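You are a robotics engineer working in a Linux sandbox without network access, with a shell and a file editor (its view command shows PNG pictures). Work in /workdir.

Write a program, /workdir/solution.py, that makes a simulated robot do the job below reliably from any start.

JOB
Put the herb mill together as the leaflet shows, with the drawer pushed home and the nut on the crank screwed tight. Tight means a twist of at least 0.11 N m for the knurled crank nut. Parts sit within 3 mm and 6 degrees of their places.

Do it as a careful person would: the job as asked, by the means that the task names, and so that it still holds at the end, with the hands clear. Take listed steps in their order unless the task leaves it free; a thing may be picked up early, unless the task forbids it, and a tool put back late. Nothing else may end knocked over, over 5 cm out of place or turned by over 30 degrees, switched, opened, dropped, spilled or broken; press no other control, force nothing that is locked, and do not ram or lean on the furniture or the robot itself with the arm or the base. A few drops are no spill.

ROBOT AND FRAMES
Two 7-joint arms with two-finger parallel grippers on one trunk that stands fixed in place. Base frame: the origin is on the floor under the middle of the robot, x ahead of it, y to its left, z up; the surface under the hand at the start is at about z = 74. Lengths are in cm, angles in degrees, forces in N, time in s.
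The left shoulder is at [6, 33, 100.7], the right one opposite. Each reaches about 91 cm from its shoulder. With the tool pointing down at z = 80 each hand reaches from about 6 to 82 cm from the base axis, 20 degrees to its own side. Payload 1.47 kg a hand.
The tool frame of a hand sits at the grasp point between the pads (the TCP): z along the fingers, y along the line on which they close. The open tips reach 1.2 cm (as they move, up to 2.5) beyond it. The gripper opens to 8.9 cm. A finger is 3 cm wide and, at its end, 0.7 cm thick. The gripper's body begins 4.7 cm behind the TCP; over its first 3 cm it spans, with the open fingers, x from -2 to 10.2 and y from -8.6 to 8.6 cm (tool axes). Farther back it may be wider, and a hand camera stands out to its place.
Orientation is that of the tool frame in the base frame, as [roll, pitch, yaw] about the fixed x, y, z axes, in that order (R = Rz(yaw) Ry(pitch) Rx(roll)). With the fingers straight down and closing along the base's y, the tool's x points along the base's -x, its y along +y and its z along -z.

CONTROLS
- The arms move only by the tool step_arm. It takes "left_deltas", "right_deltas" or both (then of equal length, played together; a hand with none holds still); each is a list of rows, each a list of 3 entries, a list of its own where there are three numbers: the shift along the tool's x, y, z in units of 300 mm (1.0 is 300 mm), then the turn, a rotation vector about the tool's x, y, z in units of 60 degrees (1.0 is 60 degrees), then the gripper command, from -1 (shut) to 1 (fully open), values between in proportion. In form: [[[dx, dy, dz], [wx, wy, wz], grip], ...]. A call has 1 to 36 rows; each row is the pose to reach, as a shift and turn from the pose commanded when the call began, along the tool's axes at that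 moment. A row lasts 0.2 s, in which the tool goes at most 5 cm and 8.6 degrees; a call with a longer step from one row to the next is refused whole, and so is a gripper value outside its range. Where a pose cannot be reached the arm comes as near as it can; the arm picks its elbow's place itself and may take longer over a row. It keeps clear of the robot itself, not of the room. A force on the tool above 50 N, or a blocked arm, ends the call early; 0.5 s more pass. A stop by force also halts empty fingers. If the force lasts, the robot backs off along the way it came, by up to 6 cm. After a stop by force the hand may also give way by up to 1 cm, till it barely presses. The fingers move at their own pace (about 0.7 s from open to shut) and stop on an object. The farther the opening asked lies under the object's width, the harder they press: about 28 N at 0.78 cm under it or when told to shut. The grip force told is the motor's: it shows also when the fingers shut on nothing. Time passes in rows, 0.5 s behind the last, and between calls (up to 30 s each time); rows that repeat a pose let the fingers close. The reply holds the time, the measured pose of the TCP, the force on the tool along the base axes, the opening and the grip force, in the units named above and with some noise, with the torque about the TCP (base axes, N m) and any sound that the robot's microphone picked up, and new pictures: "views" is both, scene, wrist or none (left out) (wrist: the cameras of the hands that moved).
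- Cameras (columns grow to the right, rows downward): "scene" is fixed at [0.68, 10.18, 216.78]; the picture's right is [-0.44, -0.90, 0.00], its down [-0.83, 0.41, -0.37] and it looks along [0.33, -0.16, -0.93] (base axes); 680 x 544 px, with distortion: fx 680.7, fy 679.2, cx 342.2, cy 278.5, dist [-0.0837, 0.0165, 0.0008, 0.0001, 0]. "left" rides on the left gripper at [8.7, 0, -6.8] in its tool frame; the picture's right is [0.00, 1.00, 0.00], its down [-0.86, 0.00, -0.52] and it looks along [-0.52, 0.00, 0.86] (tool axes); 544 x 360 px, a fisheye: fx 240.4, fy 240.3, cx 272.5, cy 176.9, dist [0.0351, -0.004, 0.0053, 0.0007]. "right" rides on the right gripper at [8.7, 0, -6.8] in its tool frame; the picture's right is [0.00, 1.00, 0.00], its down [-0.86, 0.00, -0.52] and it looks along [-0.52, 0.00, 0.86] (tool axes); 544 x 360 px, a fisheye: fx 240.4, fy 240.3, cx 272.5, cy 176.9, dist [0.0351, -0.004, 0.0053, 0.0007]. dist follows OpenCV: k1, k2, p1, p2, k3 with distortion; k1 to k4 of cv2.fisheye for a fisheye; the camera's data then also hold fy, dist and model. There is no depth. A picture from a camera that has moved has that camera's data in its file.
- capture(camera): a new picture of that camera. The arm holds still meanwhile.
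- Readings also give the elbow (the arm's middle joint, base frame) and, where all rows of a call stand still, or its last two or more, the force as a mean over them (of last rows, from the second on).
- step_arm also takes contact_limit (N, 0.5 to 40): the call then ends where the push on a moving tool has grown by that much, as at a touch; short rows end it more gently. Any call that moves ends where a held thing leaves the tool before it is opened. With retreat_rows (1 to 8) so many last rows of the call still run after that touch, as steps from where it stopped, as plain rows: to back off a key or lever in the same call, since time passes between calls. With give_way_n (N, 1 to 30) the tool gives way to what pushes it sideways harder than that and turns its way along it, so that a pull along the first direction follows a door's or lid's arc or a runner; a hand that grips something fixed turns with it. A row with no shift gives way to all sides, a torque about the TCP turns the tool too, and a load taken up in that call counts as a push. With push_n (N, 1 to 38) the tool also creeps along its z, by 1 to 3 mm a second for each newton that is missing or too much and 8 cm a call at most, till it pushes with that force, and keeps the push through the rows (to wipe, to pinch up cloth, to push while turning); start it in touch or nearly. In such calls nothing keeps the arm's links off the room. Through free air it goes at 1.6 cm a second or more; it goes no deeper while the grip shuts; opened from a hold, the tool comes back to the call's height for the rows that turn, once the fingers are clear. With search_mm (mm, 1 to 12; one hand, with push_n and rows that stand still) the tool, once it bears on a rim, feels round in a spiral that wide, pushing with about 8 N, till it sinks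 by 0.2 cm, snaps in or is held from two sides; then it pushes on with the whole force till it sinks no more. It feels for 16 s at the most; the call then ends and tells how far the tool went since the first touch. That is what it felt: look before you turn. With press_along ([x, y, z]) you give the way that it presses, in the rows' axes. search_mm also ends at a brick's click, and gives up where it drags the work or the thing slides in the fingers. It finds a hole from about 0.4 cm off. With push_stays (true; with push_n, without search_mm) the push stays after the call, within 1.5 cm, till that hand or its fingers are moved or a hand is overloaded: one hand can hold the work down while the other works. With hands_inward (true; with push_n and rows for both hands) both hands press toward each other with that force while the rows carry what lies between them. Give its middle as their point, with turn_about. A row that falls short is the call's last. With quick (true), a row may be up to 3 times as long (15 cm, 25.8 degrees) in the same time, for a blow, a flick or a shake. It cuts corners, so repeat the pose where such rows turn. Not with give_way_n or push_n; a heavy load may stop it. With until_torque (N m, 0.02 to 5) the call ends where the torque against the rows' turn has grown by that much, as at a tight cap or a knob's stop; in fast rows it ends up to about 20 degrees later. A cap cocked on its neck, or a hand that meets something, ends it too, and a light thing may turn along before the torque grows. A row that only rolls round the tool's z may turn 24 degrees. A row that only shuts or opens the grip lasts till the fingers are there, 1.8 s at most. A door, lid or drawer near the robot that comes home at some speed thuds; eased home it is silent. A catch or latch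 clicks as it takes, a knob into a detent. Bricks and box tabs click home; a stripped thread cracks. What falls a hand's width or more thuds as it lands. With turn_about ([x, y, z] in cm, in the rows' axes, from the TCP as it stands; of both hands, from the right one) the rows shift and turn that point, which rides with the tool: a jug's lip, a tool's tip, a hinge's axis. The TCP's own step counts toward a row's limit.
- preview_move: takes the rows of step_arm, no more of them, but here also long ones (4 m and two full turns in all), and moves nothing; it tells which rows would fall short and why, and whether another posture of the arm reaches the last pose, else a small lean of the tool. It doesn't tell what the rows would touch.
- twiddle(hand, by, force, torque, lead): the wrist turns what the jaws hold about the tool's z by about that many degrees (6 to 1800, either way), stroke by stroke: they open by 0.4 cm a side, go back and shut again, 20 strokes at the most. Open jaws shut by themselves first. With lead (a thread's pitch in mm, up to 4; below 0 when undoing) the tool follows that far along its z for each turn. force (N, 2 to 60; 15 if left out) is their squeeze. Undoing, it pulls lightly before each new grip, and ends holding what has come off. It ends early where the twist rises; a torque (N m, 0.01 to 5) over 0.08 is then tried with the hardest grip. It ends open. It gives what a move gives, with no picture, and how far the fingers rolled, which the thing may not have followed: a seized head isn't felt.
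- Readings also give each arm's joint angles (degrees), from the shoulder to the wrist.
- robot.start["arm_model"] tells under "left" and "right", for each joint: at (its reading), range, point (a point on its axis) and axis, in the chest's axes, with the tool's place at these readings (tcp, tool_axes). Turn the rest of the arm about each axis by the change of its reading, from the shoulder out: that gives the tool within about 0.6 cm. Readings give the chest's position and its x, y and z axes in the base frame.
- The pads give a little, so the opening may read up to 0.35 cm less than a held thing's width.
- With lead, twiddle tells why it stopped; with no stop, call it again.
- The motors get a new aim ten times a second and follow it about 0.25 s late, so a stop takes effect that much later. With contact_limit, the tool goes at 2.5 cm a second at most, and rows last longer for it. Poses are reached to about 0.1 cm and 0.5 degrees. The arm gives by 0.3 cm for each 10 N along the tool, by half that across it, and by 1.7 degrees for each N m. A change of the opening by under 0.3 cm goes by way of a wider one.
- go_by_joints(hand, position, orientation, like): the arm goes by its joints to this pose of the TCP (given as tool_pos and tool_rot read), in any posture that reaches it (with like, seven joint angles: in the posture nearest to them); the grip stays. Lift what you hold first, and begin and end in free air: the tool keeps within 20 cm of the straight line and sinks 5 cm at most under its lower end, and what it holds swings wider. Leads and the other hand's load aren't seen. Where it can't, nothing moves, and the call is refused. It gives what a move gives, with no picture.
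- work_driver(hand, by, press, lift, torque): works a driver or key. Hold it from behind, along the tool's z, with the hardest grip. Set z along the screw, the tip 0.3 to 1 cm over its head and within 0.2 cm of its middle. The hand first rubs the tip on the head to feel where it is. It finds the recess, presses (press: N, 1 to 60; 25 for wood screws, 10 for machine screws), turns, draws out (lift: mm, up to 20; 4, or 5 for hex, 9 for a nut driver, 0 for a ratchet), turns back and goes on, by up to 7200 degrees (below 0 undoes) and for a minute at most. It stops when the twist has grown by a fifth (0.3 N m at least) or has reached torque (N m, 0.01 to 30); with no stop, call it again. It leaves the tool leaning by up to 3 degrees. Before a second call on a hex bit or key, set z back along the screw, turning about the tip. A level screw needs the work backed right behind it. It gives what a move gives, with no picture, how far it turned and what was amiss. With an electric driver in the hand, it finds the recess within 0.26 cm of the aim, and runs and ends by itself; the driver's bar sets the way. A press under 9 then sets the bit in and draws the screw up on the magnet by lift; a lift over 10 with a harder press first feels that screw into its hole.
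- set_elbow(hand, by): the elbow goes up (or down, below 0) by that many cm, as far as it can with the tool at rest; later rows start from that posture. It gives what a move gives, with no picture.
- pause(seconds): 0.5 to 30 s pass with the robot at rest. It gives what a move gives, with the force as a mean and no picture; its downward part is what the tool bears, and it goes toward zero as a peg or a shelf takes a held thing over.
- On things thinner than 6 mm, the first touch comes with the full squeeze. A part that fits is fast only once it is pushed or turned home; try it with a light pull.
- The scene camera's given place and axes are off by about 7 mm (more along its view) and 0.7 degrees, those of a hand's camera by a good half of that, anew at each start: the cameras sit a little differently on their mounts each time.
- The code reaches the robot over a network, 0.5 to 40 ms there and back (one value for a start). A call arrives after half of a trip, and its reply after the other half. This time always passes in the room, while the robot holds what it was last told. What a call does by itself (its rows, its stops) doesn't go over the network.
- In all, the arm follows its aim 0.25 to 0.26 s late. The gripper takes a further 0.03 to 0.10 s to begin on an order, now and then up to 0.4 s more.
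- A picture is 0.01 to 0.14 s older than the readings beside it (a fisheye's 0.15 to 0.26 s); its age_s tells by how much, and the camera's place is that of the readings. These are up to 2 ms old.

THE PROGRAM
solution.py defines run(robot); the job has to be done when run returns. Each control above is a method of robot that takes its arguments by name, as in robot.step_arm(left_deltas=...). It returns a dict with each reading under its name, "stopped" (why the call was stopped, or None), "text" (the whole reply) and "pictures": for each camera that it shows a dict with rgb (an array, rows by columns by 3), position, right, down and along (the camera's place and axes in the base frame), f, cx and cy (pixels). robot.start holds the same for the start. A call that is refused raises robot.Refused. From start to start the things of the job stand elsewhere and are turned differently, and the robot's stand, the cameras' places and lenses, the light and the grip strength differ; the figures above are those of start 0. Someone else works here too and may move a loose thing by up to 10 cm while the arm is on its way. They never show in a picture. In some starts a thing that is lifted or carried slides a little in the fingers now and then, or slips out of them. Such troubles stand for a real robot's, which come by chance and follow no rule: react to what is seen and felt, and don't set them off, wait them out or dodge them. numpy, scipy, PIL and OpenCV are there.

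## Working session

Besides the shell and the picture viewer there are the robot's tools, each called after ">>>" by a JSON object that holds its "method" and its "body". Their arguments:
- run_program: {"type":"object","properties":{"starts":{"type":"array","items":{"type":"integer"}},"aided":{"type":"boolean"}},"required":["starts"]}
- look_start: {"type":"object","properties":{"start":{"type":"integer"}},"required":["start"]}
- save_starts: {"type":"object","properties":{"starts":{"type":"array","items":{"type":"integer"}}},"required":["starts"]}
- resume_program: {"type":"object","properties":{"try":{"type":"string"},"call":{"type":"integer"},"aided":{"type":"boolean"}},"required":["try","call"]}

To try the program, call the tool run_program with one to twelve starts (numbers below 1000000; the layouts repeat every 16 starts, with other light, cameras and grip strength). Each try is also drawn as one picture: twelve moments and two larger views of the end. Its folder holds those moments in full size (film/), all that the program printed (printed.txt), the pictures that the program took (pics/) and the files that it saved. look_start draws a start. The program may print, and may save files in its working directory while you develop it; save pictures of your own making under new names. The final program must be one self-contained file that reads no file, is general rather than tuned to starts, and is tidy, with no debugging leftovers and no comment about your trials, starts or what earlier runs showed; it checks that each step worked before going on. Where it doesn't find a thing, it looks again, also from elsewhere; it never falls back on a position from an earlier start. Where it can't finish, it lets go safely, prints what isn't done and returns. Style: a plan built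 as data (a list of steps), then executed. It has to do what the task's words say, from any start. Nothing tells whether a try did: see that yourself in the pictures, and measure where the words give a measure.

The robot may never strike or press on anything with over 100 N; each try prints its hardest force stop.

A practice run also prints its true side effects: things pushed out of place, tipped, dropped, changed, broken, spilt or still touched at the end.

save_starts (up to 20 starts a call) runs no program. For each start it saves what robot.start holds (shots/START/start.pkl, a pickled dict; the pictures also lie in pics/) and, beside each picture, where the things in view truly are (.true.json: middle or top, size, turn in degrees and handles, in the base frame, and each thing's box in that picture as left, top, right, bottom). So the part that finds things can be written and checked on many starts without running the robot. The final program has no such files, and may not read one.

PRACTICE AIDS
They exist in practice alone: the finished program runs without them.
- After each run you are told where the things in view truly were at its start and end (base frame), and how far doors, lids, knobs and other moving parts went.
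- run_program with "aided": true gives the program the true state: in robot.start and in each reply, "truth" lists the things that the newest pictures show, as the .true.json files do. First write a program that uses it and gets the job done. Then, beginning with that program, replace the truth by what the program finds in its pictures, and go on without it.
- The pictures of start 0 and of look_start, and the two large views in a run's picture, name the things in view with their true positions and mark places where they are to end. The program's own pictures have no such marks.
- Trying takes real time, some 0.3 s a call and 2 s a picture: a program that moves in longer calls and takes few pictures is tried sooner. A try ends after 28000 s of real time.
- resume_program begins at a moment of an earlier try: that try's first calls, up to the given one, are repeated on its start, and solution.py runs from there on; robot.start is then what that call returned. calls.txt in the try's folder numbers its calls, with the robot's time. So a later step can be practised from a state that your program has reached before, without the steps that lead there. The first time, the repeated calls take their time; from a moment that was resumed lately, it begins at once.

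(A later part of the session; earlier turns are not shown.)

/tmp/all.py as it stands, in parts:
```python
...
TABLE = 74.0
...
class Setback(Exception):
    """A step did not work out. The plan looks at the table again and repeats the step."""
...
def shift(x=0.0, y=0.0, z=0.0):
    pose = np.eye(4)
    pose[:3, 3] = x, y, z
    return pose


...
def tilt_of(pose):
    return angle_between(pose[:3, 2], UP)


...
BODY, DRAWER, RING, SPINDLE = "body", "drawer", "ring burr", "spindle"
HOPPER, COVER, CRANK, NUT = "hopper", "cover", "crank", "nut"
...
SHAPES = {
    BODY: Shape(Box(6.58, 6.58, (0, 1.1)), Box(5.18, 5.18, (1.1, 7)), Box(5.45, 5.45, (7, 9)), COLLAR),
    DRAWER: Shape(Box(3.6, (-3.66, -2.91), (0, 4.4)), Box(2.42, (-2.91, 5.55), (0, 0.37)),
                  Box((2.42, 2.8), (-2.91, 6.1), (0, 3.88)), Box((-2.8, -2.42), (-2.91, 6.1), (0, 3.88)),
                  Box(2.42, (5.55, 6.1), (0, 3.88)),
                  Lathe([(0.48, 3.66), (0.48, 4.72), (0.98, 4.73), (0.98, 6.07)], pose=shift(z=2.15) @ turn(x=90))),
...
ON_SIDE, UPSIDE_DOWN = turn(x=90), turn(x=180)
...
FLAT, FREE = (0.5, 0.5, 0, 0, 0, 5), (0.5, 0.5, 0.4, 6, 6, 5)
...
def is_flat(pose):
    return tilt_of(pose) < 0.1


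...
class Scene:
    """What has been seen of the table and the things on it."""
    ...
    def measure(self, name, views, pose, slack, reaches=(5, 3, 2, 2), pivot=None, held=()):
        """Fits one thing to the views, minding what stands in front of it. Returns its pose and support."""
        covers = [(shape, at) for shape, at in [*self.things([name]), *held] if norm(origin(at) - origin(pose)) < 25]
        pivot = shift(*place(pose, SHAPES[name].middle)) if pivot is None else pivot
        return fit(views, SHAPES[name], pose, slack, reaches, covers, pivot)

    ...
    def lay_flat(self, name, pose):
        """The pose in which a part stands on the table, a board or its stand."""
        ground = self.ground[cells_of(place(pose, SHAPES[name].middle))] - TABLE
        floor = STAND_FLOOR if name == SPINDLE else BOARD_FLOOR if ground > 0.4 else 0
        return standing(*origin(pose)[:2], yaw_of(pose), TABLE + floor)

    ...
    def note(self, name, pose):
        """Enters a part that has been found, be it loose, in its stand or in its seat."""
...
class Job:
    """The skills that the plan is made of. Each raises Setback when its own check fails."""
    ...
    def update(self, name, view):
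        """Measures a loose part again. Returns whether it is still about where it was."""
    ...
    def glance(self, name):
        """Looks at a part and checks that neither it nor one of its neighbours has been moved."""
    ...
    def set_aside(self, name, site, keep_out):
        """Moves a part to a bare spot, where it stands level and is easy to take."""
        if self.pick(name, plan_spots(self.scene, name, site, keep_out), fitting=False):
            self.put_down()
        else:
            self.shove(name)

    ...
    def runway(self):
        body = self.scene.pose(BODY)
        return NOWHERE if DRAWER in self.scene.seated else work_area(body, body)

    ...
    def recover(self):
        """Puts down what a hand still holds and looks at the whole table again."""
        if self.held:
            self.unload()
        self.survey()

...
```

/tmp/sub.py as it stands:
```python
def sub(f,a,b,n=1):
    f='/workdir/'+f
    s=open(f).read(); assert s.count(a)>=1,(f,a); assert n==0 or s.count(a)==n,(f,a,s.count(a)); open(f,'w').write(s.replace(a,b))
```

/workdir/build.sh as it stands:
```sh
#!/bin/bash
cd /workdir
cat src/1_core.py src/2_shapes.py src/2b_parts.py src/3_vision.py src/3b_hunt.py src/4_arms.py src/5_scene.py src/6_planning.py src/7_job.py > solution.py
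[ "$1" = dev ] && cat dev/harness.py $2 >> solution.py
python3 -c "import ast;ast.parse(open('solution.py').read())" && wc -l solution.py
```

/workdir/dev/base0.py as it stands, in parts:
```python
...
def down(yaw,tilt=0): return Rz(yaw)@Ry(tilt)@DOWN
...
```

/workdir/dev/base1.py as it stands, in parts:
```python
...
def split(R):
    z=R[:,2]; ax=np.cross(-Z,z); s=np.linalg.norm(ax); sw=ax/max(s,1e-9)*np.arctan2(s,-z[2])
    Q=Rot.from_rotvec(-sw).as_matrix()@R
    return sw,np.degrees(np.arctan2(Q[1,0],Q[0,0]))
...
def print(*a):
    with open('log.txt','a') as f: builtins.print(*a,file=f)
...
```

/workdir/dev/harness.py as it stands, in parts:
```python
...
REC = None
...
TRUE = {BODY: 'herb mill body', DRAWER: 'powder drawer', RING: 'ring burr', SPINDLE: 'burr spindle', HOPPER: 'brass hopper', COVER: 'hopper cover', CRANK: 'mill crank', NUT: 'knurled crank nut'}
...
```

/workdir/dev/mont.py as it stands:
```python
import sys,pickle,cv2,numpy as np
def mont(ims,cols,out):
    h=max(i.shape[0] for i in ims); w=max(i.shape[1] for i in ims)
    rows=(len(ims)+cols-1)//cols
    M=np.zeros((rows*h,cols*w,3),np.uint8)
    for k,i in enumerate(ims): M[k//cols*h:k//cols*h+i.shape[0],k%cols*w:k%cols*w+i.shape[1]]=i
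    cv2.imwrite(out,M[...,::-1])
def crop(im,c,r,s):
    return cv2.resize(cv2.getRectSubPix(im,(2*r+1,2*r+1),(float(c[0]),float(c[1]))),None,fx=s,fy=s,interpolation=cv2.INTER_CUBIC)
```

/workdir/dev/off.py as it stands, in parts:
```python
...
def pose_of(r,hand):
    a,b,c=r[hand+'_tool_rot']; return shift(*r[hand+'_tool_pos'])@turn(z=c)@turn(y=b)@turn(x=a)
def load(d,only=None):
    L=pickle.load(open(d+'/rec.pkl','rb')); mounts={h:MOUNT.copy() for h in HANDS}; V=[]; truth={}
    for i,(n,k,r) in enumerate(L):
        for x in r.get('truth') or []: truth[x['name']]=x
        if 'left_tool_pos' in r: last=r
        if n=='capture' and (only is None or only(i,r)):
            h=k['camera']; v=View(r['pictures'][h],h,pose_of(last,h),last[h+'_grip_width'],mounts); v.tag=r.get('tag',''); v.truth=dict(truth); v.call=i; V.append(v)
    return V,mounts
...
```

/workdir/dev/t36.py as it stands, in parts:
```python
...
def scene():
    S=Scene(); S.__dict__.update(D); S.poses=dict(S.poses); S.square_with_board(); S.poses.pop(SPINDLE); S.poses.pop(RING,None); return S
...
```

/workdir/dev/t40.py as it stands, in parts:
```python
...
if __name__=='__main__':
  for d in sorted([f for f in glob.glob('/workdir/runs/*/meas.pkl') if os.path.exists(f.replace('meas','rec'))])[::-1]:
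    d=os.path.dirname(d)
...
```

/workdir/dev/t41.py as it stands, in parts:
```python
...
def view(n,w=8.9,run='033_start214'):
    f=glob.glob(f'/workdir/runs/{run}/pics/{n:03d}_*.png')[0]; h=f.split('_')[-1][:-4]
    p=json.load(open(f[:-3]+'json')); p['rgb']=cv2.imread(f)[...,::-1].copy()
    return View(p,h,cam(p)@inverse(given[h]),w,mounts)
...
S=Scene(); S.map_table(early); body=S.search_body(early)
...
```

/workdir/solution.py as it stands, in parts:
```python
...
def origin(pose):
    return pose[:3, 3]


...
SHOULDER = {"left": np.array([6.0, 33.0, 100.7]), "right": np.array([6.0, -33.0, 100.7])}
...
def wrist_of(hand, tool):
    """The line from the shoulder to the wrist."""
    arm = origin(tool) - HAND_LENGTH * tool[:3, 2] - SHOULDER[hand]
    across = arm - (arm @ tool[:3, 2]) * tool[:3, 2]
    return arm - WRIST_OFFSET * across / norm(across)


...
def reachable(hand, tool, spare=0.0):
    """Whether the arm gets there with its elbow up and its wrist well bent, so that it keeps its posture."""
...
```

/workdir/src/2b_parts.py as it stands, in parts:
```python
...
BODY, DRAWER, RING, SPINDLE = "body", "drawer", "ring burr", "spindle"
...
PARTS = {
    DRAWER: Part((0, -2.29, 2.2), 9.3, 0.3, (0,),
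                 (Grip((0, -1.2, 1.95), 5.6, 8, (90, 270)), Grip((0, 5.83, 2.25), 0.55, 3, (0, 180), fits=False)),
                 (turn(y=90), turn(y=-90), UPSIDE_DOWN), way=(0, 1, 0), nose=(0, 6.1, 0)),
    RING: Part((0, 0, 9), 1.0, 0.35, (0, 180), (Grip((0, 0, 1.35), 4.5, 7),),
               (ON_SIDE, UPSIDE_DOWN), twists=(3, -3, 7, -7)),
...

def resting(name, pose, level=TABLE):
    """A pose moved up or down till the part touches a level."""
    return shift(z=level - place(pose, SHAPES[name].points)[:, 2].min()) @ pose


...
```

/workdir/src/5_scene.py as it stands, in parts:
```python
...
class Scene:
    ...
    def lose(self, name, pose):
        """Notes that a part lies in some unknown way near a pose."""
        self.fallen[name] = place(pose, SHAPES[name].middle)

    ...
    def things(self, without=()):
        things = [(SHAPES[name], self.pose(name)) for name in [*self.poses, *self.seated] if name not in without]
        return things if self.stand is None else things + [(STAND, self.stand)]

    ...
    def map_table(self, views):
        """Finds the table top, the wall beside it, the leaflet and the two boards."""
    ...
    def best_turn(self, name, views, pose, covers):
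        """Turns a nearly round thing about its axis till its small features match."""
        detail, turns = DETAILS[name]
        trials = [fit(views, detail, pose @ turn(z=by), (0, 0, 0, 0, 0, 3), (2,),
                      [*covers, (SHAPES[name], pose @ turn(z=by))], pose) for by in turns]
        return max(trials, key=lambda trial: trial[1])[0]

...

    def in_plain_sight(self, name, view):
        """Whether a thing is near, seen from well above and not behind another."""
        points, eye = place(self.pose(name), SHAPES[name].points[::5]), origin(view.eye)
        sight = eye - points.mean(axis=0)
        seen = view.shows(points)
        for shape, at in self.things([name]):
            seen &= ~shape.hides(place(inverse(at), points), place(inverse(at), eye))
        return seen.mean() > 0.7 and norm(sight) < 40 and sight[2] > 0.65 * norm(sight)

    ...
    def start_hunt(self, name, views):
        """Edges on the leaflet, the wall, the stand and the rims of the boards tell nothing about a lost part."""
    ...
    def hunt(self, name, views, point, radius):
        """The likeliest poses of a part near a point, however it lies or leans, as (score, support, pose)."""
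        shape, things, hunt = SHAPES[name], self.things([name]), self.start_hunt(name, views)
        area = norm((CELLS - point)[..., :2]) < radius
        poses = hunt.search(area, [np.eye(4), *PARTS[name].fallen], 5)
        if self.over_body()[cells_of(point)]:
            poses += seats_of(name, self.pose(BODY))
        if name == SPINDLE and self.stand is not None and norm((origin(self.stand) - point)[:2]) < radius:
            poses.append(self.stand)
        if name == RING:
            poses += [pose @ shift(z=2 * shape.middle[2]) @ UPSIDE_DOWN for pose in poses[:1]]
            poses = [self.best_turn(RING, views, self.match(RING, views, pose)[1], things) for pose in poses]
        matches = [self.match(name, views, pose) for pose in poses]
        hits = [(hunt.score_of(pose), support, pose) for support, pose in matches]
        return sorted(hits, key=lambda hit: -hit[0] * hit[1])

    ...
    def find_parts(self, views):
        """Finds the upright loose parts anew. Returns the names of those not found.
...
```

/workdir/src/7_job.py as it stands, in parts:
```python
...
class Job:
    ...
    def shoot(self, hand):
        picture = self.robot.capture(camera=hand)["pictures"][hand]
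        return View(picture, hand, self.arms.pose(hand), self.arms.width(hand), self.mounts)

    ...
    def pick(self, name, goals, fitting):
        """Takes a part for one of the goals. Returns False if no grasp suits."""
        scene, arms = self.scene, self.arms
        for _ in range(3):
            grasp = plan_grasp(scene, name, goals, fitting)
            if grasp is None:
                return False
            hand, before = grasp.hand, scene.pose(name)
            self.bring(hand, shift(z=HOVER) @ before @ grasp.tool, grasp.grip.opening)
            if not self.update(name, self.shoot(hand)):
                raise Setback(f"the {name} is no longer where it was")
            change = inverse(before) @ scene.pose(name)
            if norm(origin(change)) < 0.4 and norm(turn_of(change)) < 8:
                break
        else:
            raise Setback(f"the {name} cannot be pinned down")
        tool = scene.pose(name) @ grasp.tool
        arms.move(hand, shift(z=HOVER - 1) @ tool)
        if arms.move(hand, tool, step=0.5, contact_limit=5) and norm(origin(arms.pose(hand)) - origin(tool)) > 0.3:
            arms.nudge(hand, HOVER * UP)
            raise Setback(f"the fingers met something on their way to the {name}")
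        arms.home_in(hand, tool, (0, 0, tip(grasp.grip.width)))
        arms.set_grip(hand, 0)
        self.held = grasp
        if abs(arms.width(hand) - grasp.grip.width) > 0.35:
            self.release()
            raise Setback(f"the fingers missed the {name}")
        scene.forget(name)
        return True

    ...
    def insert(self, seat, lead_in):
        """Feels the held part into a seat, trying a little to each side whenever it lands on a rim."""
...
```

```bash
cd /workdir/dev && cat > t42.py <<'E'
from off import *
import collections
R=collections.defaultdict(list)
for d in sorted([os.path.dirname(f) for f in glob.glob('/workdir/runs/*/meas.pkl') if os.path.exists(f.replace('meas','rec'))])[::-1]:
    M=[m for m in pickle.load(open(d+'/meas.pkl','rb')) if m[2] in (HOPPER,NUT,COVER) and m[1] in ('update',) and len(m)>=10]
    if not M: continue
    V,mounts=load(d,lambda i,r:i in [m[0] for m in M])
    for m in M:
        v=[v for v in V if v.call==m[0]]
        if not v or m[5][1]<.4 or not is_flat(m[3]): continue
        v=v[0]; mounts.update(m[8]); S=Scene(); S.poses=dict(m[6]); S.seated=dict(m[7]); S.stand=m[9]; name=m[2]
        FL=shift(z=2*SHAPES[name].middle[2])@UPSIDE_DOWN
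        a,b=(S.measure(name,[v],p,FLAT,(3,2,2))[1] for p in (m[5][0],m[5][0]@FL))
        R[name,v.tag.split('/')[-2]].append((a,b,a-b))
for k,x in sorted(R.items()):
    x=np.array(x); print(k,len(x),'upright',np.percentile(x[:,0],[0,10,50,100]),'flipped',np.percentile(x[:,1],[0,50,90,100]),'diff',np.percentile(x[:,2],[0,10,50]))
E
python t42.py
```

```text
('cover', 'look') 21 upright [0.63 0.69 0.81 0.96] flipped [0.26 0.37 0.45 0.48] diff [0.35 0.37 0.43]
('cover', 'pick') 21 upright [0.7  0.79 0.87 0.94] flipped [0.2  0.24 0.26 0.29] diff [0.5  0.5  0.64]
('hopper', 'look') 21 upright [0.79 0.81 0.94 0.98] flipped [0.29 0.58 0.77 0.81] diff [0.17 0.19 0.34]
('hopper', 'pick') 21 upright [0.7  0.7  0.75 0.84] flipped [0.19 0.22 0.25 0.26] diff [0.47 0.48 0.52]
('nut', 'look') 18 upright [0.62 0.68 0.81 0.89] flipped [0.39 0.44 0.5  0.53] diff [0.1  0.22 0.36]
('nut', 'pick') 18 upright [0.58 0.72 0.79 0.87] flipped [0.27 0.44 0.49 0.52] diff [0.27 0.28 0.38]
```

```bash
cd /workdir && python - <<'E'
import sys; sys.path.insert(0,'dev')
from sub import sub
sub('src/2b_parts.py','''def resting(name, pose, level=TABLE):''','''def overturned(name, pose):
    """The pose in which a part takes up the same room the other way up."""
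    return pose @ shift(*SHAPES[name].middle) @ UPSIDE_DOWN @ shift(*-SHAPES[name].middle)


def resting(name, pose, level=TABLE):''')
sub('src/5_scene.py','''            poses += [pose @ shift(z=2 * shape.middle[2]) @ UPSIDE_DOWN for pose in poses[:1]]
''','''            poses += [overturned(RING, pose) for pose in poses[:1]]
''')
sub('src/5_scene.py','''        shape, things, hunt = SHAPES[name], self.things([name]), self.start_hunt(name, views)
''','''        things, hunt = self.things([name]), self.start_hunt(name, views)
''')
sub('src/5_scene.py','''    def in_plain_sight(self, name, view):''','''    def is_wrong_way_up(self, name, view):
        """Whether a round part that is taken to be upright matches better upside down."""
        pose = self.pose(name)
        if name not in (RING, HOPPER, NUT) or not is_flat(pose):
            return False
        upright, inverted = (self.measure(name, [view], way, FLAT)[1] for way in (pose, overturned(name, pose)))
        return inverted > max(upright + 0.04, 0.42)

    def in_plain_sight(self, name, view):''')
sub('src/7_job.py','''            if not self.update(name, self.shoot(hand)):
                raise Setback(f"the {name} is no longer where it was")
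            change''','''            view = self.shoot(hand)
            if scene.is_wrong_way_up(name, view):
                scene.lose(name, before)
                raise Setback(f"the {name} stands upside down")
            if not self.update(name, view):
                raise Setback(f"the {name} is no longer where it was")
            change''')
E
grep -n "shape" src/5_scene.py | sed -n 1,60p | grep -n -A3 -B3 "hunt" ; sed -n '/def hunt/,/def note/p' src/5_scene.py
cd dev && cat > t43.py <<'E'
from t41 import *
import collections
tour=[view(n) for n in (185,186,188,189,191,192,194,195)]
S.map_table(tour); S.seated[DRAWER]=shift(*PARTS[DRAWER].seat); S.find_parts(tour); ring=S.pose(RING)
def both(S,name,v): return np.array([S.measure(name,[v],w,FLAT)[1] for w in (S.pose(name),overturned(name,S.pose(name)))])
for a,b in zip((200,223,246,268,291,313,336,358,380,401,423),(204,227,250,273,295,318,340,362,383,406,428)):
    v=view(a); p,s=S.measure(RING,[v],ring,FLAT,(8,5,3,2,2)); S.poses[RING]=S.best_turn(RING,[v],p,S.things([RING])); print(b,both(S,RING,view(b,7)),S.is_wrong_way_up(RING,view(b,7)))
R=collections.defaultdict(list)
for d in sorted([os.path.dirname(f) for f in glob.glob('/workdir/runs/*/meas.pkl') if os.path.exists(f.replace('meas','rec'))])[::-1]:
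    M=[m for m in pickle.load(open(d+'/meas.pkl','rb')) if m[2] in (HOPPER,NUT,RING) and m[1] in ('update',) and len(m)>=10]
    if not M: continue
    V,mm=load(d,lambda i,r:i in [m[0] for m in M])
    for m in M:
        v=[v for v in V if v.call==m[0]]
        if not v or not is_flat(m[3]) or v[0].tag.split('/')[-2]!='pick': continue
        v=v[0]; mm.update(m[8]); T=Scene(); T.poses=dict(m[6]); T.seated=dict(m[7]); T.stand=m[9]; name=m[2]
        x=both(T,name,v); R[name].append((*x,x[0]-x[1],T.is_wrong_way_up(name,v)))
for k,x in sorted(R.items()):
    x=np.array(x); print(k,len(x),'upright',np.percentile(x[:,0],[0,10,50,100]),'flipped',np.percentile(x[:,1],[0,50,90,100]),'diff',np.percentile(x[:,2],[0,10,50]),'alarms',x[:,3].sum())
E
python t43.py; cat x_side.py
```

```text
    def hunt(self, name, views, point, radius):
        """The likeliest poses of a part near a point, however it lies or leans, as (score, support, pose)."""
        things, hunt = self.things([name]), self.start_hunt(name, views)
        area = norm((CELLS - point)[..., :2]) < radius
        poses = hunt.search(area, [np.eye(4), *PARTS[name].fallen], 5)
        if self.over_body()[cells_of(point)]:
            poses += seats_of(name, self.pose(BODY))
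        if name == SPINDLE and self.stand is not None and norm((origin(self.stand) - point)[:2]) < radius:
            poses.append(self.stand)
        if name == RING:
            poses += [overturned(RING, pose) for pose in poses[:1]]
            poses = [self.best_turn(RING, views, self.match(RING, views, pose)[1], things) for pose in poses]
        matches = [self.match(name, views, pose) for pose in poses]
        hits = [(hunt.score_of(pose), support, pose) for support, pose in matches]
        return sorted(hits, key=lambda hit: -hit[0] * hit[1])

    def note(self, name, pose):
[53.49 -3.04 74.  ] 51.54987741640554 0.7235180184655683
204 [0.37 0.59] True
227 [0.38 0.61] True
250 [0.34 0.6 ] True
273 [0.38 0.62] True
295 [0.41 0.55] True
318 [0.39 0.59] True
340 [0.4  0.63] True
362 [0.45 0.57] True
383 [0.35 0.59] True
406 [0.35 0.61] True
428 [0.42 0.64] True
hopper 21 upright [0.7  0.71 0.75 0.84] flipped [0.19 0.22 0.24 0.28] diff [0.42 0.48 0.52] alarms 0.0
nut 18 upright [0.58 0.72 0.79 0.87] flipped [0.25 0.43 0.49 0.52] diff [0.28 0.29 0.37] alarms 0.0
ring burr 31 upright [0.07 0.67 0.71 0.77] flipped [0.04 0.42 0.49 0.53] diff [0.03 0.2  0.28] alarms 0.0

_ALL = SIDESTEPS[1:]; _attempt = attempt
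def attempt(job, step):
    global SIDESTEPS
    k = (PLAN.index(step) + int(abs(sum(job.robot.start['left_tool_pos'])) * 100)) % 5
    SIDESTEPS = 2 * (_ALL[k],) + _ALL[1:]
    print(' SIDESTEP', step.task, _ALL[k])
    return _attempt(job, step)
```

```bash
cd /workdir && cat > dev/x_flip.py <<'E'

_attempt = attempt
def _stage(job, name):
    S = job.scene; note, update, wrong = Scene.note, Job.update, Scene.is_wrong_way_up
    Scene.note = lambda s, n, p: note(s, n, overturned(n, p) if n == name else p)
    Job.update = lambda s, n, v: True
    Scene.is_wrong_way_up = lambda s, n, v: False
    try:
        S.poses[name] = overturned(name, S.pose(name))
        for _ in range(4):
            job.glance(name)
            if tilt_of(S.pose(name)) < 10: break
            job.set_aside(name, S.pose(BODY), job.runway())
            if is_flat(S.pose(name)): break
        S.poses[name] = S.lay_flat(name, S.pose(name)); S.fallen.pop(name, None)
        print(f'STAGED {name}: true tilt {REC.truth[TRUE[name]]["tilt"]}')
    except Setback as e:
        print(f'staging {name} failed: {e}'); return False
    finally:
        Scene.note, Job.update, Scene.is_wrong_way_up = note, update, wrong
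    return True
def attempt(job, step):
    name = NUT if step.task.startswith('start the nut') else (step.arguments or [None])[0]
    if name in (RING, HOPPER, NUT):
        if not _stage(job, name):
            with suppress(Setback): job.recover()
    return _attempt(job, step)
ATTEMPTS = 7
E
./build.sh dev dev/x_flip.py
```

```text
2349 solution.py
```

>>> {"method": "run_program", "body": {"starts": [214,195], "aided": true}}

```text
start 214: the program ran to its end; ended at 798 s after 385 calls; force stops 0; side effects: none; picture: runs/034_start214/film.png
truly, at the start (base frame, cm): herb mill body middle [53.5, -3.1, 78.8], turned 51.0 degrees; powder drawer middle [59.4, 33.5, 77.0], turned -92.0 degrees; ring burr middle [70.9, 22.3, 75.7], turned -69.0 degrees; burr spindle middle [63.5, 17.8, 81.4], turned -92.0 degrees; brass hopper middle [68.2, 5.1, 76.8], turned 71.0 degrees; hopper cover middle [62.8, -28.6, 76.0], turned 179.0 degrees; mill crank middle [43.9, -30.0, 75.9], turned -47.0 degrees; knurled crank nut middle [61.9, -37.0, 75.7], turned 74.0 degrees; crank board middle [60.8, -29.7, 74.5], turned -91.0 degrees; burr board middle [59.3, 26.0, 75.5], turned -92.0 degrees
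truly, at the end (base frame, cm): herb mill body middle [53.5, -3.1, 78.8], turned 51.0 degrees; powder drawer middle [55.3, -4.5, 78.4], turned 51.0 degrees; ring burr middle [53.4, -3.1, 84.1], turned 52.0 degrees; burr spindle middle [53.5, -3.2, 87.5], turned -129.0 degrees; brass hopper middle [29.2, 10.5, 76.9], turned -123.0 degrees; hopper cover middle [62.8, -28.6, 76.0], turned 179.0 degrees; mill crank middle [43.9, -30.0, 75.9], turned -47.0 degrees; knurled crank nut middle [61.9, -37.0, 75.7], turned 74.0 degrees; burr board middle [59.3, 26.0, 75.5], turned -92.0 degrees
[288] STAGED ring burr: true tilt 180
[298] seat the ring burr in the notches: the ring burr stands upside down
[379] seat the ring burr in the notches: a move ended early: the arm does not reach that far
[692] STAGED hopper: true tilt 180
[706] put the hopper on: the hopper stands upside down
[785] put the hopper on: a move ended early: the arm does not reach that far
[788] put the hopper on: a move ended early: the arm does not reach that far
[789] put the hopper on: a move ended early: the arm does not reach that far
[790] put the hopper on: a move ended early: the arm does not reach that far
[792] put the hopper on: a move ended early: the arm does not reach that far
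[793] put the hopper on: a move ended early: the arm does not reach that far
[793] Not done: put the hopper on; put the cover on; put the crank on the square; start the nut on its thread; screw the nut tight; turn the crank to the side; check the finished mill

start 195: the program ran to its end; ended at 1386 s after 773 calls; force stops 0; side effects: none; picture: runs/034_start195/film.png
truly, at the start (base frame, cm): herb mill body middle [58.5, -1.3, 78.8], turned -86.0 degrees; powder drawer middle [67.6, 30.7, 77.0], turned -72.0 degrees; ring burr middle [44.2, 8.5, 75.1], turned -7.0 degrees; burr spindle middle [67.8, 19.7, 81.4], turned -102.0 degrees; brass hopper middle [45.6, -3.6, 76.8], turned 35.0 degrees; hopper cover middle [53.4, -38.9, 76.0], turned -113.0 degrees; mill crank middle [72.7, 3.1, 75.9], turned 97.0 degrees; knurled crank nut middle [51.1, -14.1, 74.9], turned -33.0 degrees; crank board middle [59.4, -32.6, 74.5], turned -96.0 degrees
truly, at the end (base frame, cm): herb mill body middle [58.5, -1.3, 78.8], turned -86.0 degrees; powder drawer middle [56.2, -1.5, 78.4], turned -86.0 degrees; ring burr middle [58.5, -1.4, 84.1], turned -86.0 degrees; brass hopper middle [58.5, -1.3, 87.0], turned 76.0 degrees; hopper cover middle [58.5, -1.4, 90.4], turned -62.0 degrees; mill crank middle [59.1, -5.0, 93.6], turned -82.0 degrees; knurled crank nut middle [58.5, -1.3, 93.6], turned -149.0 degrees; crank board middle [59.4, -32.6, 74.5], turned -96.0 degrees; burr board middle [65.1, 28.5, 75.5], turned -102.0 degrees; mill leaflet middle [87.4, -24.8, 87.3], turned -87.0 degrees
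[236] STAGED ring burr: true tilt 180
[253] seat the ring burr in the notches: the ring burr stands upside down
[529] STAGED hopper: true tilt 180
[541] put the hopper on: something has been moved
[904] STAGED nut: true tilt 180
[1006] start the nut on its thread: the nut does not go in
[1386] The herb mill is put together.
```

```bash
cd /workdir && ./build.sh; awk '/\[ ?(70[0-9]|7[1-9][0-9]) #/' runs/034_start214/log.txt | grep -v "measure\|found" | cut -c1-260 | tail -60
```

```text
2237 solution.py
[ 700 #336]       go_b glance/look/park {'hand': 'right'} r [ 55.99 -43.99 102.99] F[0.2, -0.8, -0.2] w8.86 []
[ 706 #340] put the hopper on: the hopper stands upside down
[ 706 #340]  STEP recover  real 909
[ 706 #340]  STEP survey  real 909
[ 723 #353]    SUSPECTS hopper [[32.0, -10.0, 76.0], [88.0, 18.0, 76.0], [61.0, -9.0, 76.0]] [ 33.9 -11.1  76.8] [34.0, -11.1, 76.8]
[ 744 #360]    HUNT 3v r10 score 0.89 hopper 0.76 [ 33.96 -11.12  76.71] tilt 180 [[34.0, -11.1, 76.8], 180]
[ 744 #360]    HUNT 3v r10 score 0.72 hopper 0.54 [ 34.19 -11.32  76.95] tilt 174 [[34.0, -11.1, 76.8], 180]
[ 744 #360]  STEP mount hopper real 959
[ 758 #366]    HUNT 3v r10 score 0.89 hopper 0.77 [ 33.96 -11.13  76.81] tilt 180 [[34.0, -11.1, 76.8], 180]
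[ 758 #366]    HUNT 3v r10 score 0.55 hopper 0.44 [ 33.96 -11.52  77.2 ] tilt 171 [[34.0, -11.1, 76.8], 180]
[ 758 #366]  STEP set_aside hopper real 977
[ 776 #370]       step fetch/set_aside/pick {'contact_limit': 5} r [ 34.24 -12.05  77.35] F[0.0, -0.6, 0.0] w8.33 []
[ 780 #375]   PICK hopper False right lean 148 twist -109 w 6.0 goal [30.18 12.19 76.54] [26.0, 4.4, -1.8, 151.9, 61.6, 36.9, 41.7] err [ 0.02 -0.05  5.56  0.  ] truetilt 180
[ 780 #375]   PUT hopper [30.18 12.19 76.54] 72
[ 785 #376]       step set_aside/put_down/carry {} r [25.63  4.95 80.47] F[0.3, -0.2, -0.6] w6.0 ["right hand out of reach, approached as far as the arm can: row 15 (row 15: the arm would meet the robot's body; short by 0.9 cm and 4.0 degrees)"]
[ 785 #376] put the hopper on: a move ended early: the arm does not reach that far
[ 785 #376]  STEP recover  real 1008
[ 785 #376]   PUT hopper [27.18 12.69 76.54] 72
[ 788 #377]       step unload/put_down/carry {} r [28.54 11.41 80.9 ] F[-0.8, 0.4, -1.3] w6.0 ['right hand out of reach, approached as far as the arm can: row 7 (row 7: the arm would meet the other arm; short by 0.8 cm and 3.0 degrees)']
[ 788 #377] put the hopper on: a move ended early: the arm does not reach that far
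[ 788 #377]  STEP recover  real 1012
[ 788 #377]   PUT hopper [27.43 13.19 76.54] 72
[ 789 #378]       step unload/put_down/carry {} r [28.58 11.37 81.09] F[0.4, 0.1, -1.0] w6.0 ['right hand out of reach, approached as far as the arm can: row 3 (row 3: the arm would meet the other arm; short by 1.6 cm and 3.0 degrees)']
[ 789 #378] put the hopper on: a move ended early: the arm does not reach that far
[ 789 #378]  STEP recover  real 1013
[ 789 #378]   PUT hopper [27.18 12.69 76.54] 72
[ 790 #379]       step unload/put_down/carry {} r [28.58 11.38 81.09] F[-0.7, -1.0, -1.7] w6.0 ['right hand out of reach, approached as far as the arm can: row 3 (row 3: the arm would meet the other arm; short by 0.8 cm and 3.0 degrees)']
[ 790 #379] put the hopper on: a move ended early: the arm does not reach that far
[ 790 #379]  STEP recover  real 1015
[ 790 #379]   PUT hopper [27.43 13.19 76.54] 72
[ 792 #380]       step unload/put_down/carry {} r [28.58 11.38 81.09] F[-0.2, 0.9, -2.4] w6.0 ['right hand out of reach, approached as far as the arm can: row 3 (row 3: the arm would meet the other arm; short by 1.5 cm and 3.0 degrees)']
[ 792 #380] put the hopper on: a move ended early: the arm does not reach that far
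[ 792 #380]  STEP recover  real 1018
[ 792 #380]   PUT hopper [27.43 13.19 76.54] 72
[ 793 #381]       step unload/put_down/carry {} r [28.58 11.38 81.09] F[-0.3, -0.4, -0.3] w6.0 ['right hand out of reach, approached as far as the arm can: row 3 (row 3: the arm would meet the other arm; short by 1.4 cm and 3.0 degrees)']
[ 793 #381] put the hopper on: a move ended early: the arm does not reach that far
[ 793 #381] Not done: put the hopper on; put the cover on; put the crank on the square; start the nut on its thread; screw the nut tight; turn the crank to the side; check the finished mill
[ 795 #382]       step let_go {'contact_limit': 3} r [28.48 11.48 78.14] F[1.4, 0.2, -1.7] w5.97 ['stopped in row 8 (right hand): the force on the tool changed by as much as was asked']
[ 797 #384]       step let_go/release {} r [28.41 11.4  80.86] F[0.2, -0.5, -0.1] w7.63 ['right hand out of reach, approached as far as the arm can: row 2 (row 2: the arm would meet the other arm; short by 0.6 cm and 0.0 degrees)']
[ 798 #385]       step clear_hands/park {} r [28.43 11.39 80.87] F[-0.2, -0.5, 0.1] w7.63 ['right hand out of reach, approached as far as the arm can: row 1 (row 1: the arm would meet the other arm; short by 0.9 cm and 0.0 degrees)']
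[ 798 #385] end 
```

```bash
cd /workdir && awk '/\[ ?(3[3-9][0-9]|4[0-1][0-9]) #/' runs/034_start214/log.txt | grep -v "measure\|found" | cut -c1-260 | tail -60; cat src/4_arms.py
```

```text
[ 336 #163]    HUNT 3v r10 score 0.70 ring burr 0.76 [40.2  19.96 75.08] tilt 179 [[40.2, 19.9, 75.1], 180]
[ 336 #163]    HUNT 3v r10 score 0.63 ring burr 0.76 [40.18 19.97 75.09] tilt 179 [[40.2, 19.9, 75.1], 180]
[ 336 #163]  STEP mount ring burr real 430
[ 352 #169]    HUNT 3v r10 score 0.67 ring burr 0.67 [40.18 19.92 74.97] tilt 180 [[40.2, 19.9, 75.1], 180]
[ 352 #169]    HUNT 3v r10 score 0.43 ring burr 0.48 [40.18 19.92 74.89] tilt 3 err [-0.02  0.07 -0.21 23.04] truetilt 180
[ 352 #169]  STEP set_aside ring burr real 449
[ 371 #173]       step fetch/set_aside/pick {'contact_limit': 5} l [40.27 20.36 77.04] F[0.1, 0.3, 0.2] w6.97 []
[ 375 #178]   PICK ring burr False left lean 148 twist 109 w 4.53 goal [38.56  8.21 76.81] [36.5, 7.3, -28.0, 149.6, 65.7, 38.8, 39.8] err [-0.06  0.08  2.08 -0.83] truetilt 180
[ 375 #178]   PUT ring burr [38.56  8.21 76.81] 80
[ 379 #179]       step set_aside/put_down/carry {} l [37.96  9.11 79.33] F[0.2, -0.6, -2.1] w4.53 ["left hand out of reach, approached as far as the arm can: row 17 (row 17: the arm would meet the robot's body; short by 1.0 cm and 7.0 degrees)"]
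[ 379 #179] seat the ring burr in the notches: a move ended early: the arm does not reach that far
[ 379 #179]  STEP recover  real 480
[ 379 #179]   PUT ring burr [38.56  8.21 76.81] 80
[ 383 #181]       step unload/put_down/carry {'contact_limit': 4} l [37.67  7.76 78.54] F[0.1, 1.0, -1.6] w4.53 []
[ 385 #182]       step recover/unload/put_down {'contact_limit': 3} l [37.73  7.82 77.08] F[0.4, 0.6, 1.0] w4.53 ['stopped in row 7 (left hand): the force on the tool changed by as much as was asked']
[ 387 #184]  STEP survey  real 489
[ 404 #197]    SUSPECTS ring burr [[43.0, 11.0, 76.0], [77.0, 62.0, 76.0], [88.0, 18.0, 76.0]] [39.5   8.75 77.  ] [43.0, 10.8, 75.1]
[ 414 #199]       go_b look_around/look/park {'hand': 'right'} r [ 55.97 -44.04 103.  ] F[-0.2, -0.2, 0.1] w8.88 []


# ----------------------------------------------------------------------------------------- arms

SHOULDER = {"left": np.array([6.0, 33.0, 100.7]), "right": np.array([6.0, -33.0, 100.7])}
UPPER_ARM, FOREARM, FOREARM_CRANK, HAND_LENGTH, WRIST_OFFSET = 29.8, 35.1, 12.8, 24.7, 7.6
LEAST_STRETCH, MOST_STRETCH, LEAST_BEND, MOST_TWIST, MOST_CROSSING = 22, 62.8, 12, 125, 20
REST = {hand: shift(56, 44 * SIDE[hand], 103) @ pointing() for hand in HANDS}
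REST_JOINTS, WIDEST_ELBOW, WRIST_BULGE = [-12, 6, 0, 99, 0, 75, -12], 46, 13
UNDERSIDE = np.array([(-back, (5 + back / 5) * side, 2 * side ** 2 - 5.5)
                      for back in range(-4, 25) for side in np.linspace(-1, 1, 15)])
SHORT = "the arm does not reach that far"


def bearing(hand, point):
    return heading(point - SHOULDER[hand])


def nearest_hand(point):
    return min(HANDS, key=lambda hand: norm(point - SHOULDER[hand]))


def twist(hand, tool):
    """How far the camera is turned from the direction in which the arm stretches."""
    return wrap(yaw_and_lean(tool)[0] - bearing(hand, origin(tool)))


def wrist_of(hand, tool):
    """The line from the shoulder to the wrist."""
    arm = origin(tool) - HAND_LENGTH * tool[:3, 2] - SHOULDER[hand]
    across = arm - (arm @ tool[:3, 2]) * tool[:3, 2]
    return arm - WRIST_OFFSET * across / norm(across)


def forearm_slope(wrist):
    """How steeply, in radians, the line from the raised elbow to the wrist rises."""
    stretch = norm(wrist)
    inner = np.arccos(min((stretch ** 2 + FOREARM ** 2 - UPPER_ARM ** 2) / (2 * stretch * FOREARM), 1))
    return np.arcsin(wrist[2] / stretch) - inner


def forearm_of(hand, tool):
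    """Points all over the underside of the forearm. They fan out because the elbow may swing aside."""
    wrist = wrist_of(hand, tool)
    slope, ahead = forearm_slope(wrist), heading(wrist)
    axes = np.array([np.cos(slope) * towards(ahead) + np.sin(slope) * UP, towards(ahead + 90), UP])
    return SHOULDER[hand] + wrist + UNDERSIDE @ axes


def flank_of(hand, tool):
    """The point to which the wrist bulges sideways, set so high that only the wall can be in its way."""
    x, y, _ = SHOULDER[hand] + wrist_of(hand, tool)
    return x, y + SIDE[hand] * WRIST_BULGE, TABLE + LEAFLET_TOP + 3


def reachable(hand, tool, spare=0.0):
    """Whether the arm gets there with its elbow up and its wrist well bent, so that it keeps its posture."""
    wrist = wrist_of(hand, tool)
    if not LEAST_STRETCH < norm(wrist) < MOST_STRETCH - spare or SIDE[hand] * tool[1, 3] < -MOST_CROSSING:
        return False
    slope = forearm_slope(wrist) - np.radians(FOREARM_CRANK)
    below = np.sin(slope) * towards(heading(wrist)) - np.cos(slope) * UP
    return angle_between(tool[:3, 2], below) < 90 - LEAST_BEND and abs(twist(hand, tool)) < MOST_TWIST


def between(start, goal, step, swing):
    """The poses along the shortest way from start to goal."""
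    line, rotation = origin(goal) - origin(start), turn_of(inverse(start) @ goal)
    count = int(np.ceil(max(norm(line) / step, norm(rotation) / swing, 1)))
    return [shift(*t * line) @ start @ turn(*t * rotation) for t in np.arange(1, count + 1) / count]


class Arms:
    """Moves the two hands by absolute poses and keeps their latest readings."""

    def __init__(self, robot):
        self.robot = robot
        self.reading = robot.start
        self.aim = {hand: self.pose(hand) for hand in HANDS}
        self.grip = {hand: FULL_OPENING for hand in HANDS}

    def pose(self, hand):
        roll, pitch, yaw = self.reading[f"{hand}_tool_rot"]
        return shift(*self.reading[f"{hand}_tool_pos"]) @ turn(z=yaw) @ turn(y=pitch) @ turn(x=roll)

    def width(self, hand):
        return self.reading[f"{hand}_grip_width"]

    def sweep(self, hand, goal):
        """The poses from here to a goal, with the wrist turning the way round that its range allows."""
        start, wrist = self.aim[hand], SIDE[hand] * self.reading[f"{hand}_joint angles"][6]
        yaw = wrist + wrap(twist(hand, start) - wrist) + bearing(hand, origin(start))
        roll = twist(hand, goal) + bearing(hand, origin(goal)) - yaw
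        lean = yaw_and_lean(start)[1]
        line, tipping = origin(goal) - origin(start), yaw_and_lean(goal)[1] - lean
        count = int(np.ceil(max(norm(line) / 3, np.hypot(norm(tipping), abs(roll) + norm(tipping) / 3) / 8, 1)))
        return [shift(*origin(start) + t * line) @ pointing(yaw + t * roll, lean + t * tipping)
                for t in np.linspace(0, 1, count + 1)]

    def play(self, paths, **options):
        """Runs one list of poses for each hand given. Returns why it ended early, or None."""
        count = max(len(path) for path in paths.values())
        for first in range(0, count, 36):
            rows = {}
            for hand, path in paths.items():
                poses = [path[min(i, len(path) - 1)] for i in range(first, min(first + 36, count))]
                grip = float(np.clip(2 * self.grip[hand] / FULL_OPENING - 1, -1, 1))
                steps = [inverse(self.aim[hand]) @ pose for pose in poses]
                rows[f"{hand}_deltas"] = [[(origin(step) / 30).tolist(), (turn_of(step) / 60).tolist(), grip]
                                          for step in steps]
            self.reading = self.robot.step_arm(**rows, **options)
            ends = {hand: path[min(first + 36, len(path)) - 1] for hand, path in paths.items()}
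            errors = [inverse(end) @ self.pose(hand) for hand, end in ends.items()]
            short = "out of reach" in self.reading["text"] and any(
                norm(origin(error)) > 0.5 or norm(turn_of(error)) > 2 for error in errors)
            stopped = self.reading["stopped"] or (SHORT if short else None)
            yielded = "push_n" in options or "give_way_n" in options
            self.aim.update({hand: self.pose(hand) for hand in paths} if stopped or yielded else ends)
            if stopped:
                return stopped
        return None

    def move(self, hand, goal, step=3.0, swing=8.0, hold=0, **options):
        return self.play({hand: between(self.aim[hand], goal, step, swing) + hold * [goal]}, **options)

    def nudge(self, hand, by, **options):
        return self.move(hand, shift(*by) @ self.aim[hand], **options)

    def set_grip(self, hand, width):
        self.grip[hand] = width
        self.play({hand: [self.aim[hand]]})

    def home_in(self, hand, goal, lever=(0, 0, 0), loose=np.zeros(3)):
        """Repeats small moves until a point that rides with the tool is in place, except along loose."""
        for _ in range(4):
            self.move(hand, goal, step=1.5)
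            error = place(self.pose(hand), lever) - place(goal, lever)
            error -= loose * (error @ loose)
            if norm(error) < 0.05:
                break
            self.aim[hand] = shift(*error * 0.6) @ self.aim[hand]

    def twiddle(self, hand, **options):
        self.reading = self.robot.twiddle(hand=hand, **options)
        self.aim[hand], self.grip[hand] = self.pose(hand), self.width(hand)
        return self.reading["stopped"]

    def winding(self, hand):
        """How far the upper arm has rolled away from its resting posture."""
        return abs(self.reading[f"{hand}_joint angles"][2])

    def tuck_elbow(self, hand):
        if SIDE[hand] * self.reading[f"{hand}_elbow"][1] > WIDEST_ELBOW:
            self.reading = self.robot.set_elbow(hand=hand, by=10)

    def straighten(self, hand):
        """Gives a resting arm its resting posture back."""
        if self.winding(hand) > 20:
            self.reading = self.robot.go_by_joints(hand=hand, position=origin(REST[hand]).tolist(),
                                                   orientation=[180, 0, 0], like=REST_JOINTS)
            self.aim[hand] = self.pose(hand)
```

```bash
cd /workdir; md5sum solution.py; diff solution.py solution_batch032.py.bak; cd dev; cat > t44.py <<'E'
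from off import *
for d in sorted(glob.glob('/workdir/runs/*/rec.pkl'))[::-1]:
    L=pickle.load(open(d,'rb')); last=-9
    for i,(n,k,r) in enumerate(L):
        t=r.get('text','')
        if 'would meet' in t:
            line=[l for l in t.split('\n') if 'would meet' in l][0]; h=line.split()[0]
            if i-last>1 or 'other arm' in line and i-last==1 and i%3==0:
                T=pose_of(r,h); print(d.split('/')[-2],i,h,origin(T),'z',T[:3,2],'wrist',SHOULDER[h]+wrist_of(h,T),'elbow',r[h+'_elbow'],r[h+'_joint angles'],reachable(h,T),line.split('(')[1][:60],r['tag'])
            last=i
E
timeout 200 python t44.py | cut -c1-330; grep -h " PUT " /workdir/runs/*/log.txt | sed 's/.*PUT //' | awk '{print}' | sort -t'[' -k2 -n | head -40
```

```text
9e239a4187357b18e9eab93c2dc0f0bf  solution.py
325,329d324
< def overturned(name, pose):
<     """The pose in which a part takes up the same room the other way up."""
<     return pose @ shift(*SHAPES[name].middle) @ UPSIDE_DOWN @ shift(*-SHAPES[name].middle)
< 
< 
1062,1069d1056
<     def is_wrong_way_up(self, name, view):
<         """Whether a round part that is taken to be upright matches better upside down."""
<         pose = self.pose(name)
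<         if name not in (RING, HOPPER, NUT) or not is_flat(pose):
<             return False
<         upright, inverted = (self.measure(name, [view], way, FLAT)[1] for way in (pose, overturned(name, pose)))
<         return inverted > max(upright + 0.04, 0.42)
< 
1139c1126
<         things, hunt = self.things([name]), self.start_hunt(name, views)
---
>         shape, things, hunt = SHAPES[name], self.things([name]), self.start_hunt(name, views)
1147c1134
<             poses += [overturned(RING, pose) for pose in poses[:1]]
---
>             poses += [pose @ shift(z=2 * shape.middle[2]) @ UPSIDE_DOWN for pose in poses[:1]]
1786,1790c1773
<             view = self.shoot(hand)
<             if scene.is_wrong_way_up(name, view):
<                 scene.lose(name, before)
<                 raise Setback(f"the {name} stands upside down")
<             if not self.update(name, view):
---
>             if not self.update(name, self.shoot(hand)):
034_start214 179 left [37.96  9.11 79.33] z [ 0.75  0.38 -0.53] wrist [16.82  6.66 93.99] elbow [-10.76, 13.03, 114.94] [-39.4, -57.8, 108.8, 150.0, -8.2, 20.1, 120.3] False row 17: the arm would meet the robot's body; short by 1.0 cm set_aside/put_down/carry
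034_start214 376 right [25.63  4.95 80.47] z [ 0.78 -0.1  -0.62] wrist [ 6.19 -0.16 96.72] elbow [-13.04, -19.23, 118.9] [-23.2, -48.4, 108.4, 142.0, -13.7, 27.3, 132.6] True row 15: the arm would meet the robot's body; short by 0.9 cm set_aside/put_down/carry
034_start214 378 right [28.58 11.37 81.09] z [ 0.93 -0.24 -0.28] wrist [ 4.47 10.09 90.3 ] elbow [-2.66, -10.74, 118.53] [-61.7, -44.3, 147.0, 113.1, -53.8, 66.2, 145.6] True row 3: the arm would meet the other arm; short by 1.6 cm and unload/put_down/carry
034_start214 381 right [28.58 11.38 81.09] z [ 0.93 -0.24 -0.28] wrist [ 4.47 10.1  90.3 ] elbow [-2.66, -10.74, 118.53] [-61.7, -44.3, 147.0, 113.1, -53.8, 66.2, 145.6] True row 3: the arm would meet the other arm; short by 1.4 cm and unload/put_down/carry
034_start214 384 right [28.41 11.4  80.86] z [ 0.93 -0.24 -0.28] wrist [ 4.31 10.13 90.1 ] elbow [-3.31, -11.04, 118.31] [-60.2, -45.2, 145.4, 113.0, -52.4, 65.3, 145.1] True row 2: the arm would meet the other arm; short by 0.6 cm and let_go/release
hopper [27.18 12.69 76.54] 72
hopper [27.18 12.69 76.54] 72
hopper [27.43 13.19 76.54] 72
hopper [27.43 13.19 76.54] 72
hopper [27.43 13.19 76.54] 72
crank [ 29.63 -18.98  74.  ] 0
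crank [ 29.88 -19.23  74.  ] 0
drawer [29.99 -0.74 74.  ] 0
drawer [29.99 -0.74 74.  ] 0
crank [ 30.13 -19.23  74.  ] 0
crank [ 30.13 -19.23  74.  ] 0
hopper [30.18 12.19 76.54] 72
drawer [ 30.26 -12.99  74.  ] 0
drawer [ 30.26 -13.99  74.  ] 0
ring burr [ 30.75 -12.5   74.  ] 0
crank [ 30.88 -14.73  74.  ] 0
ring burr [ 31.  -12.5  74. ] 0
ring burr [ 31.  -12.5  74. ] 0
ring burr [ 31.25 -12.25  74.  ] 0
drawer [31.49 -4.99 74.  ] 0
drawer [31.49 -4.99 74.  ] 0
drawer [31.74 -5.24 74.  ] 0
crank [32.13  7.52 74.  ] 0
crank [32.13  7.52 74.  ] 0
hopper [ 32.18 -11.19  76.54] 72
hopper [32.5  -8.75 74.  ] 0
hopper [32.75 -9.   74.  ] 0
hopper [33.   11.25 74.  ] 0
hopper [33.   11.25 74.  ] 0
hopper [33.   11.25 74.  ] 0
hopper [33.  11.5 74. ] 0
hopper [33.  11.5 74. ] 0
hopper [33.  11.5 74. ] 0
crank [ 33.02 -15.62  74.  ] 0
ring burr [33.2  -3.53 76.21] 80
drawer [33.24 12.51 74.  ] 0
ring burr [ 33.45 -10.28  76.22] 80
drawer [33.49 12.01 74.  ] 0
drawer [33.49 13.01 74.  ] 0
drawer [33.74 13.26 74.  ] 0
```

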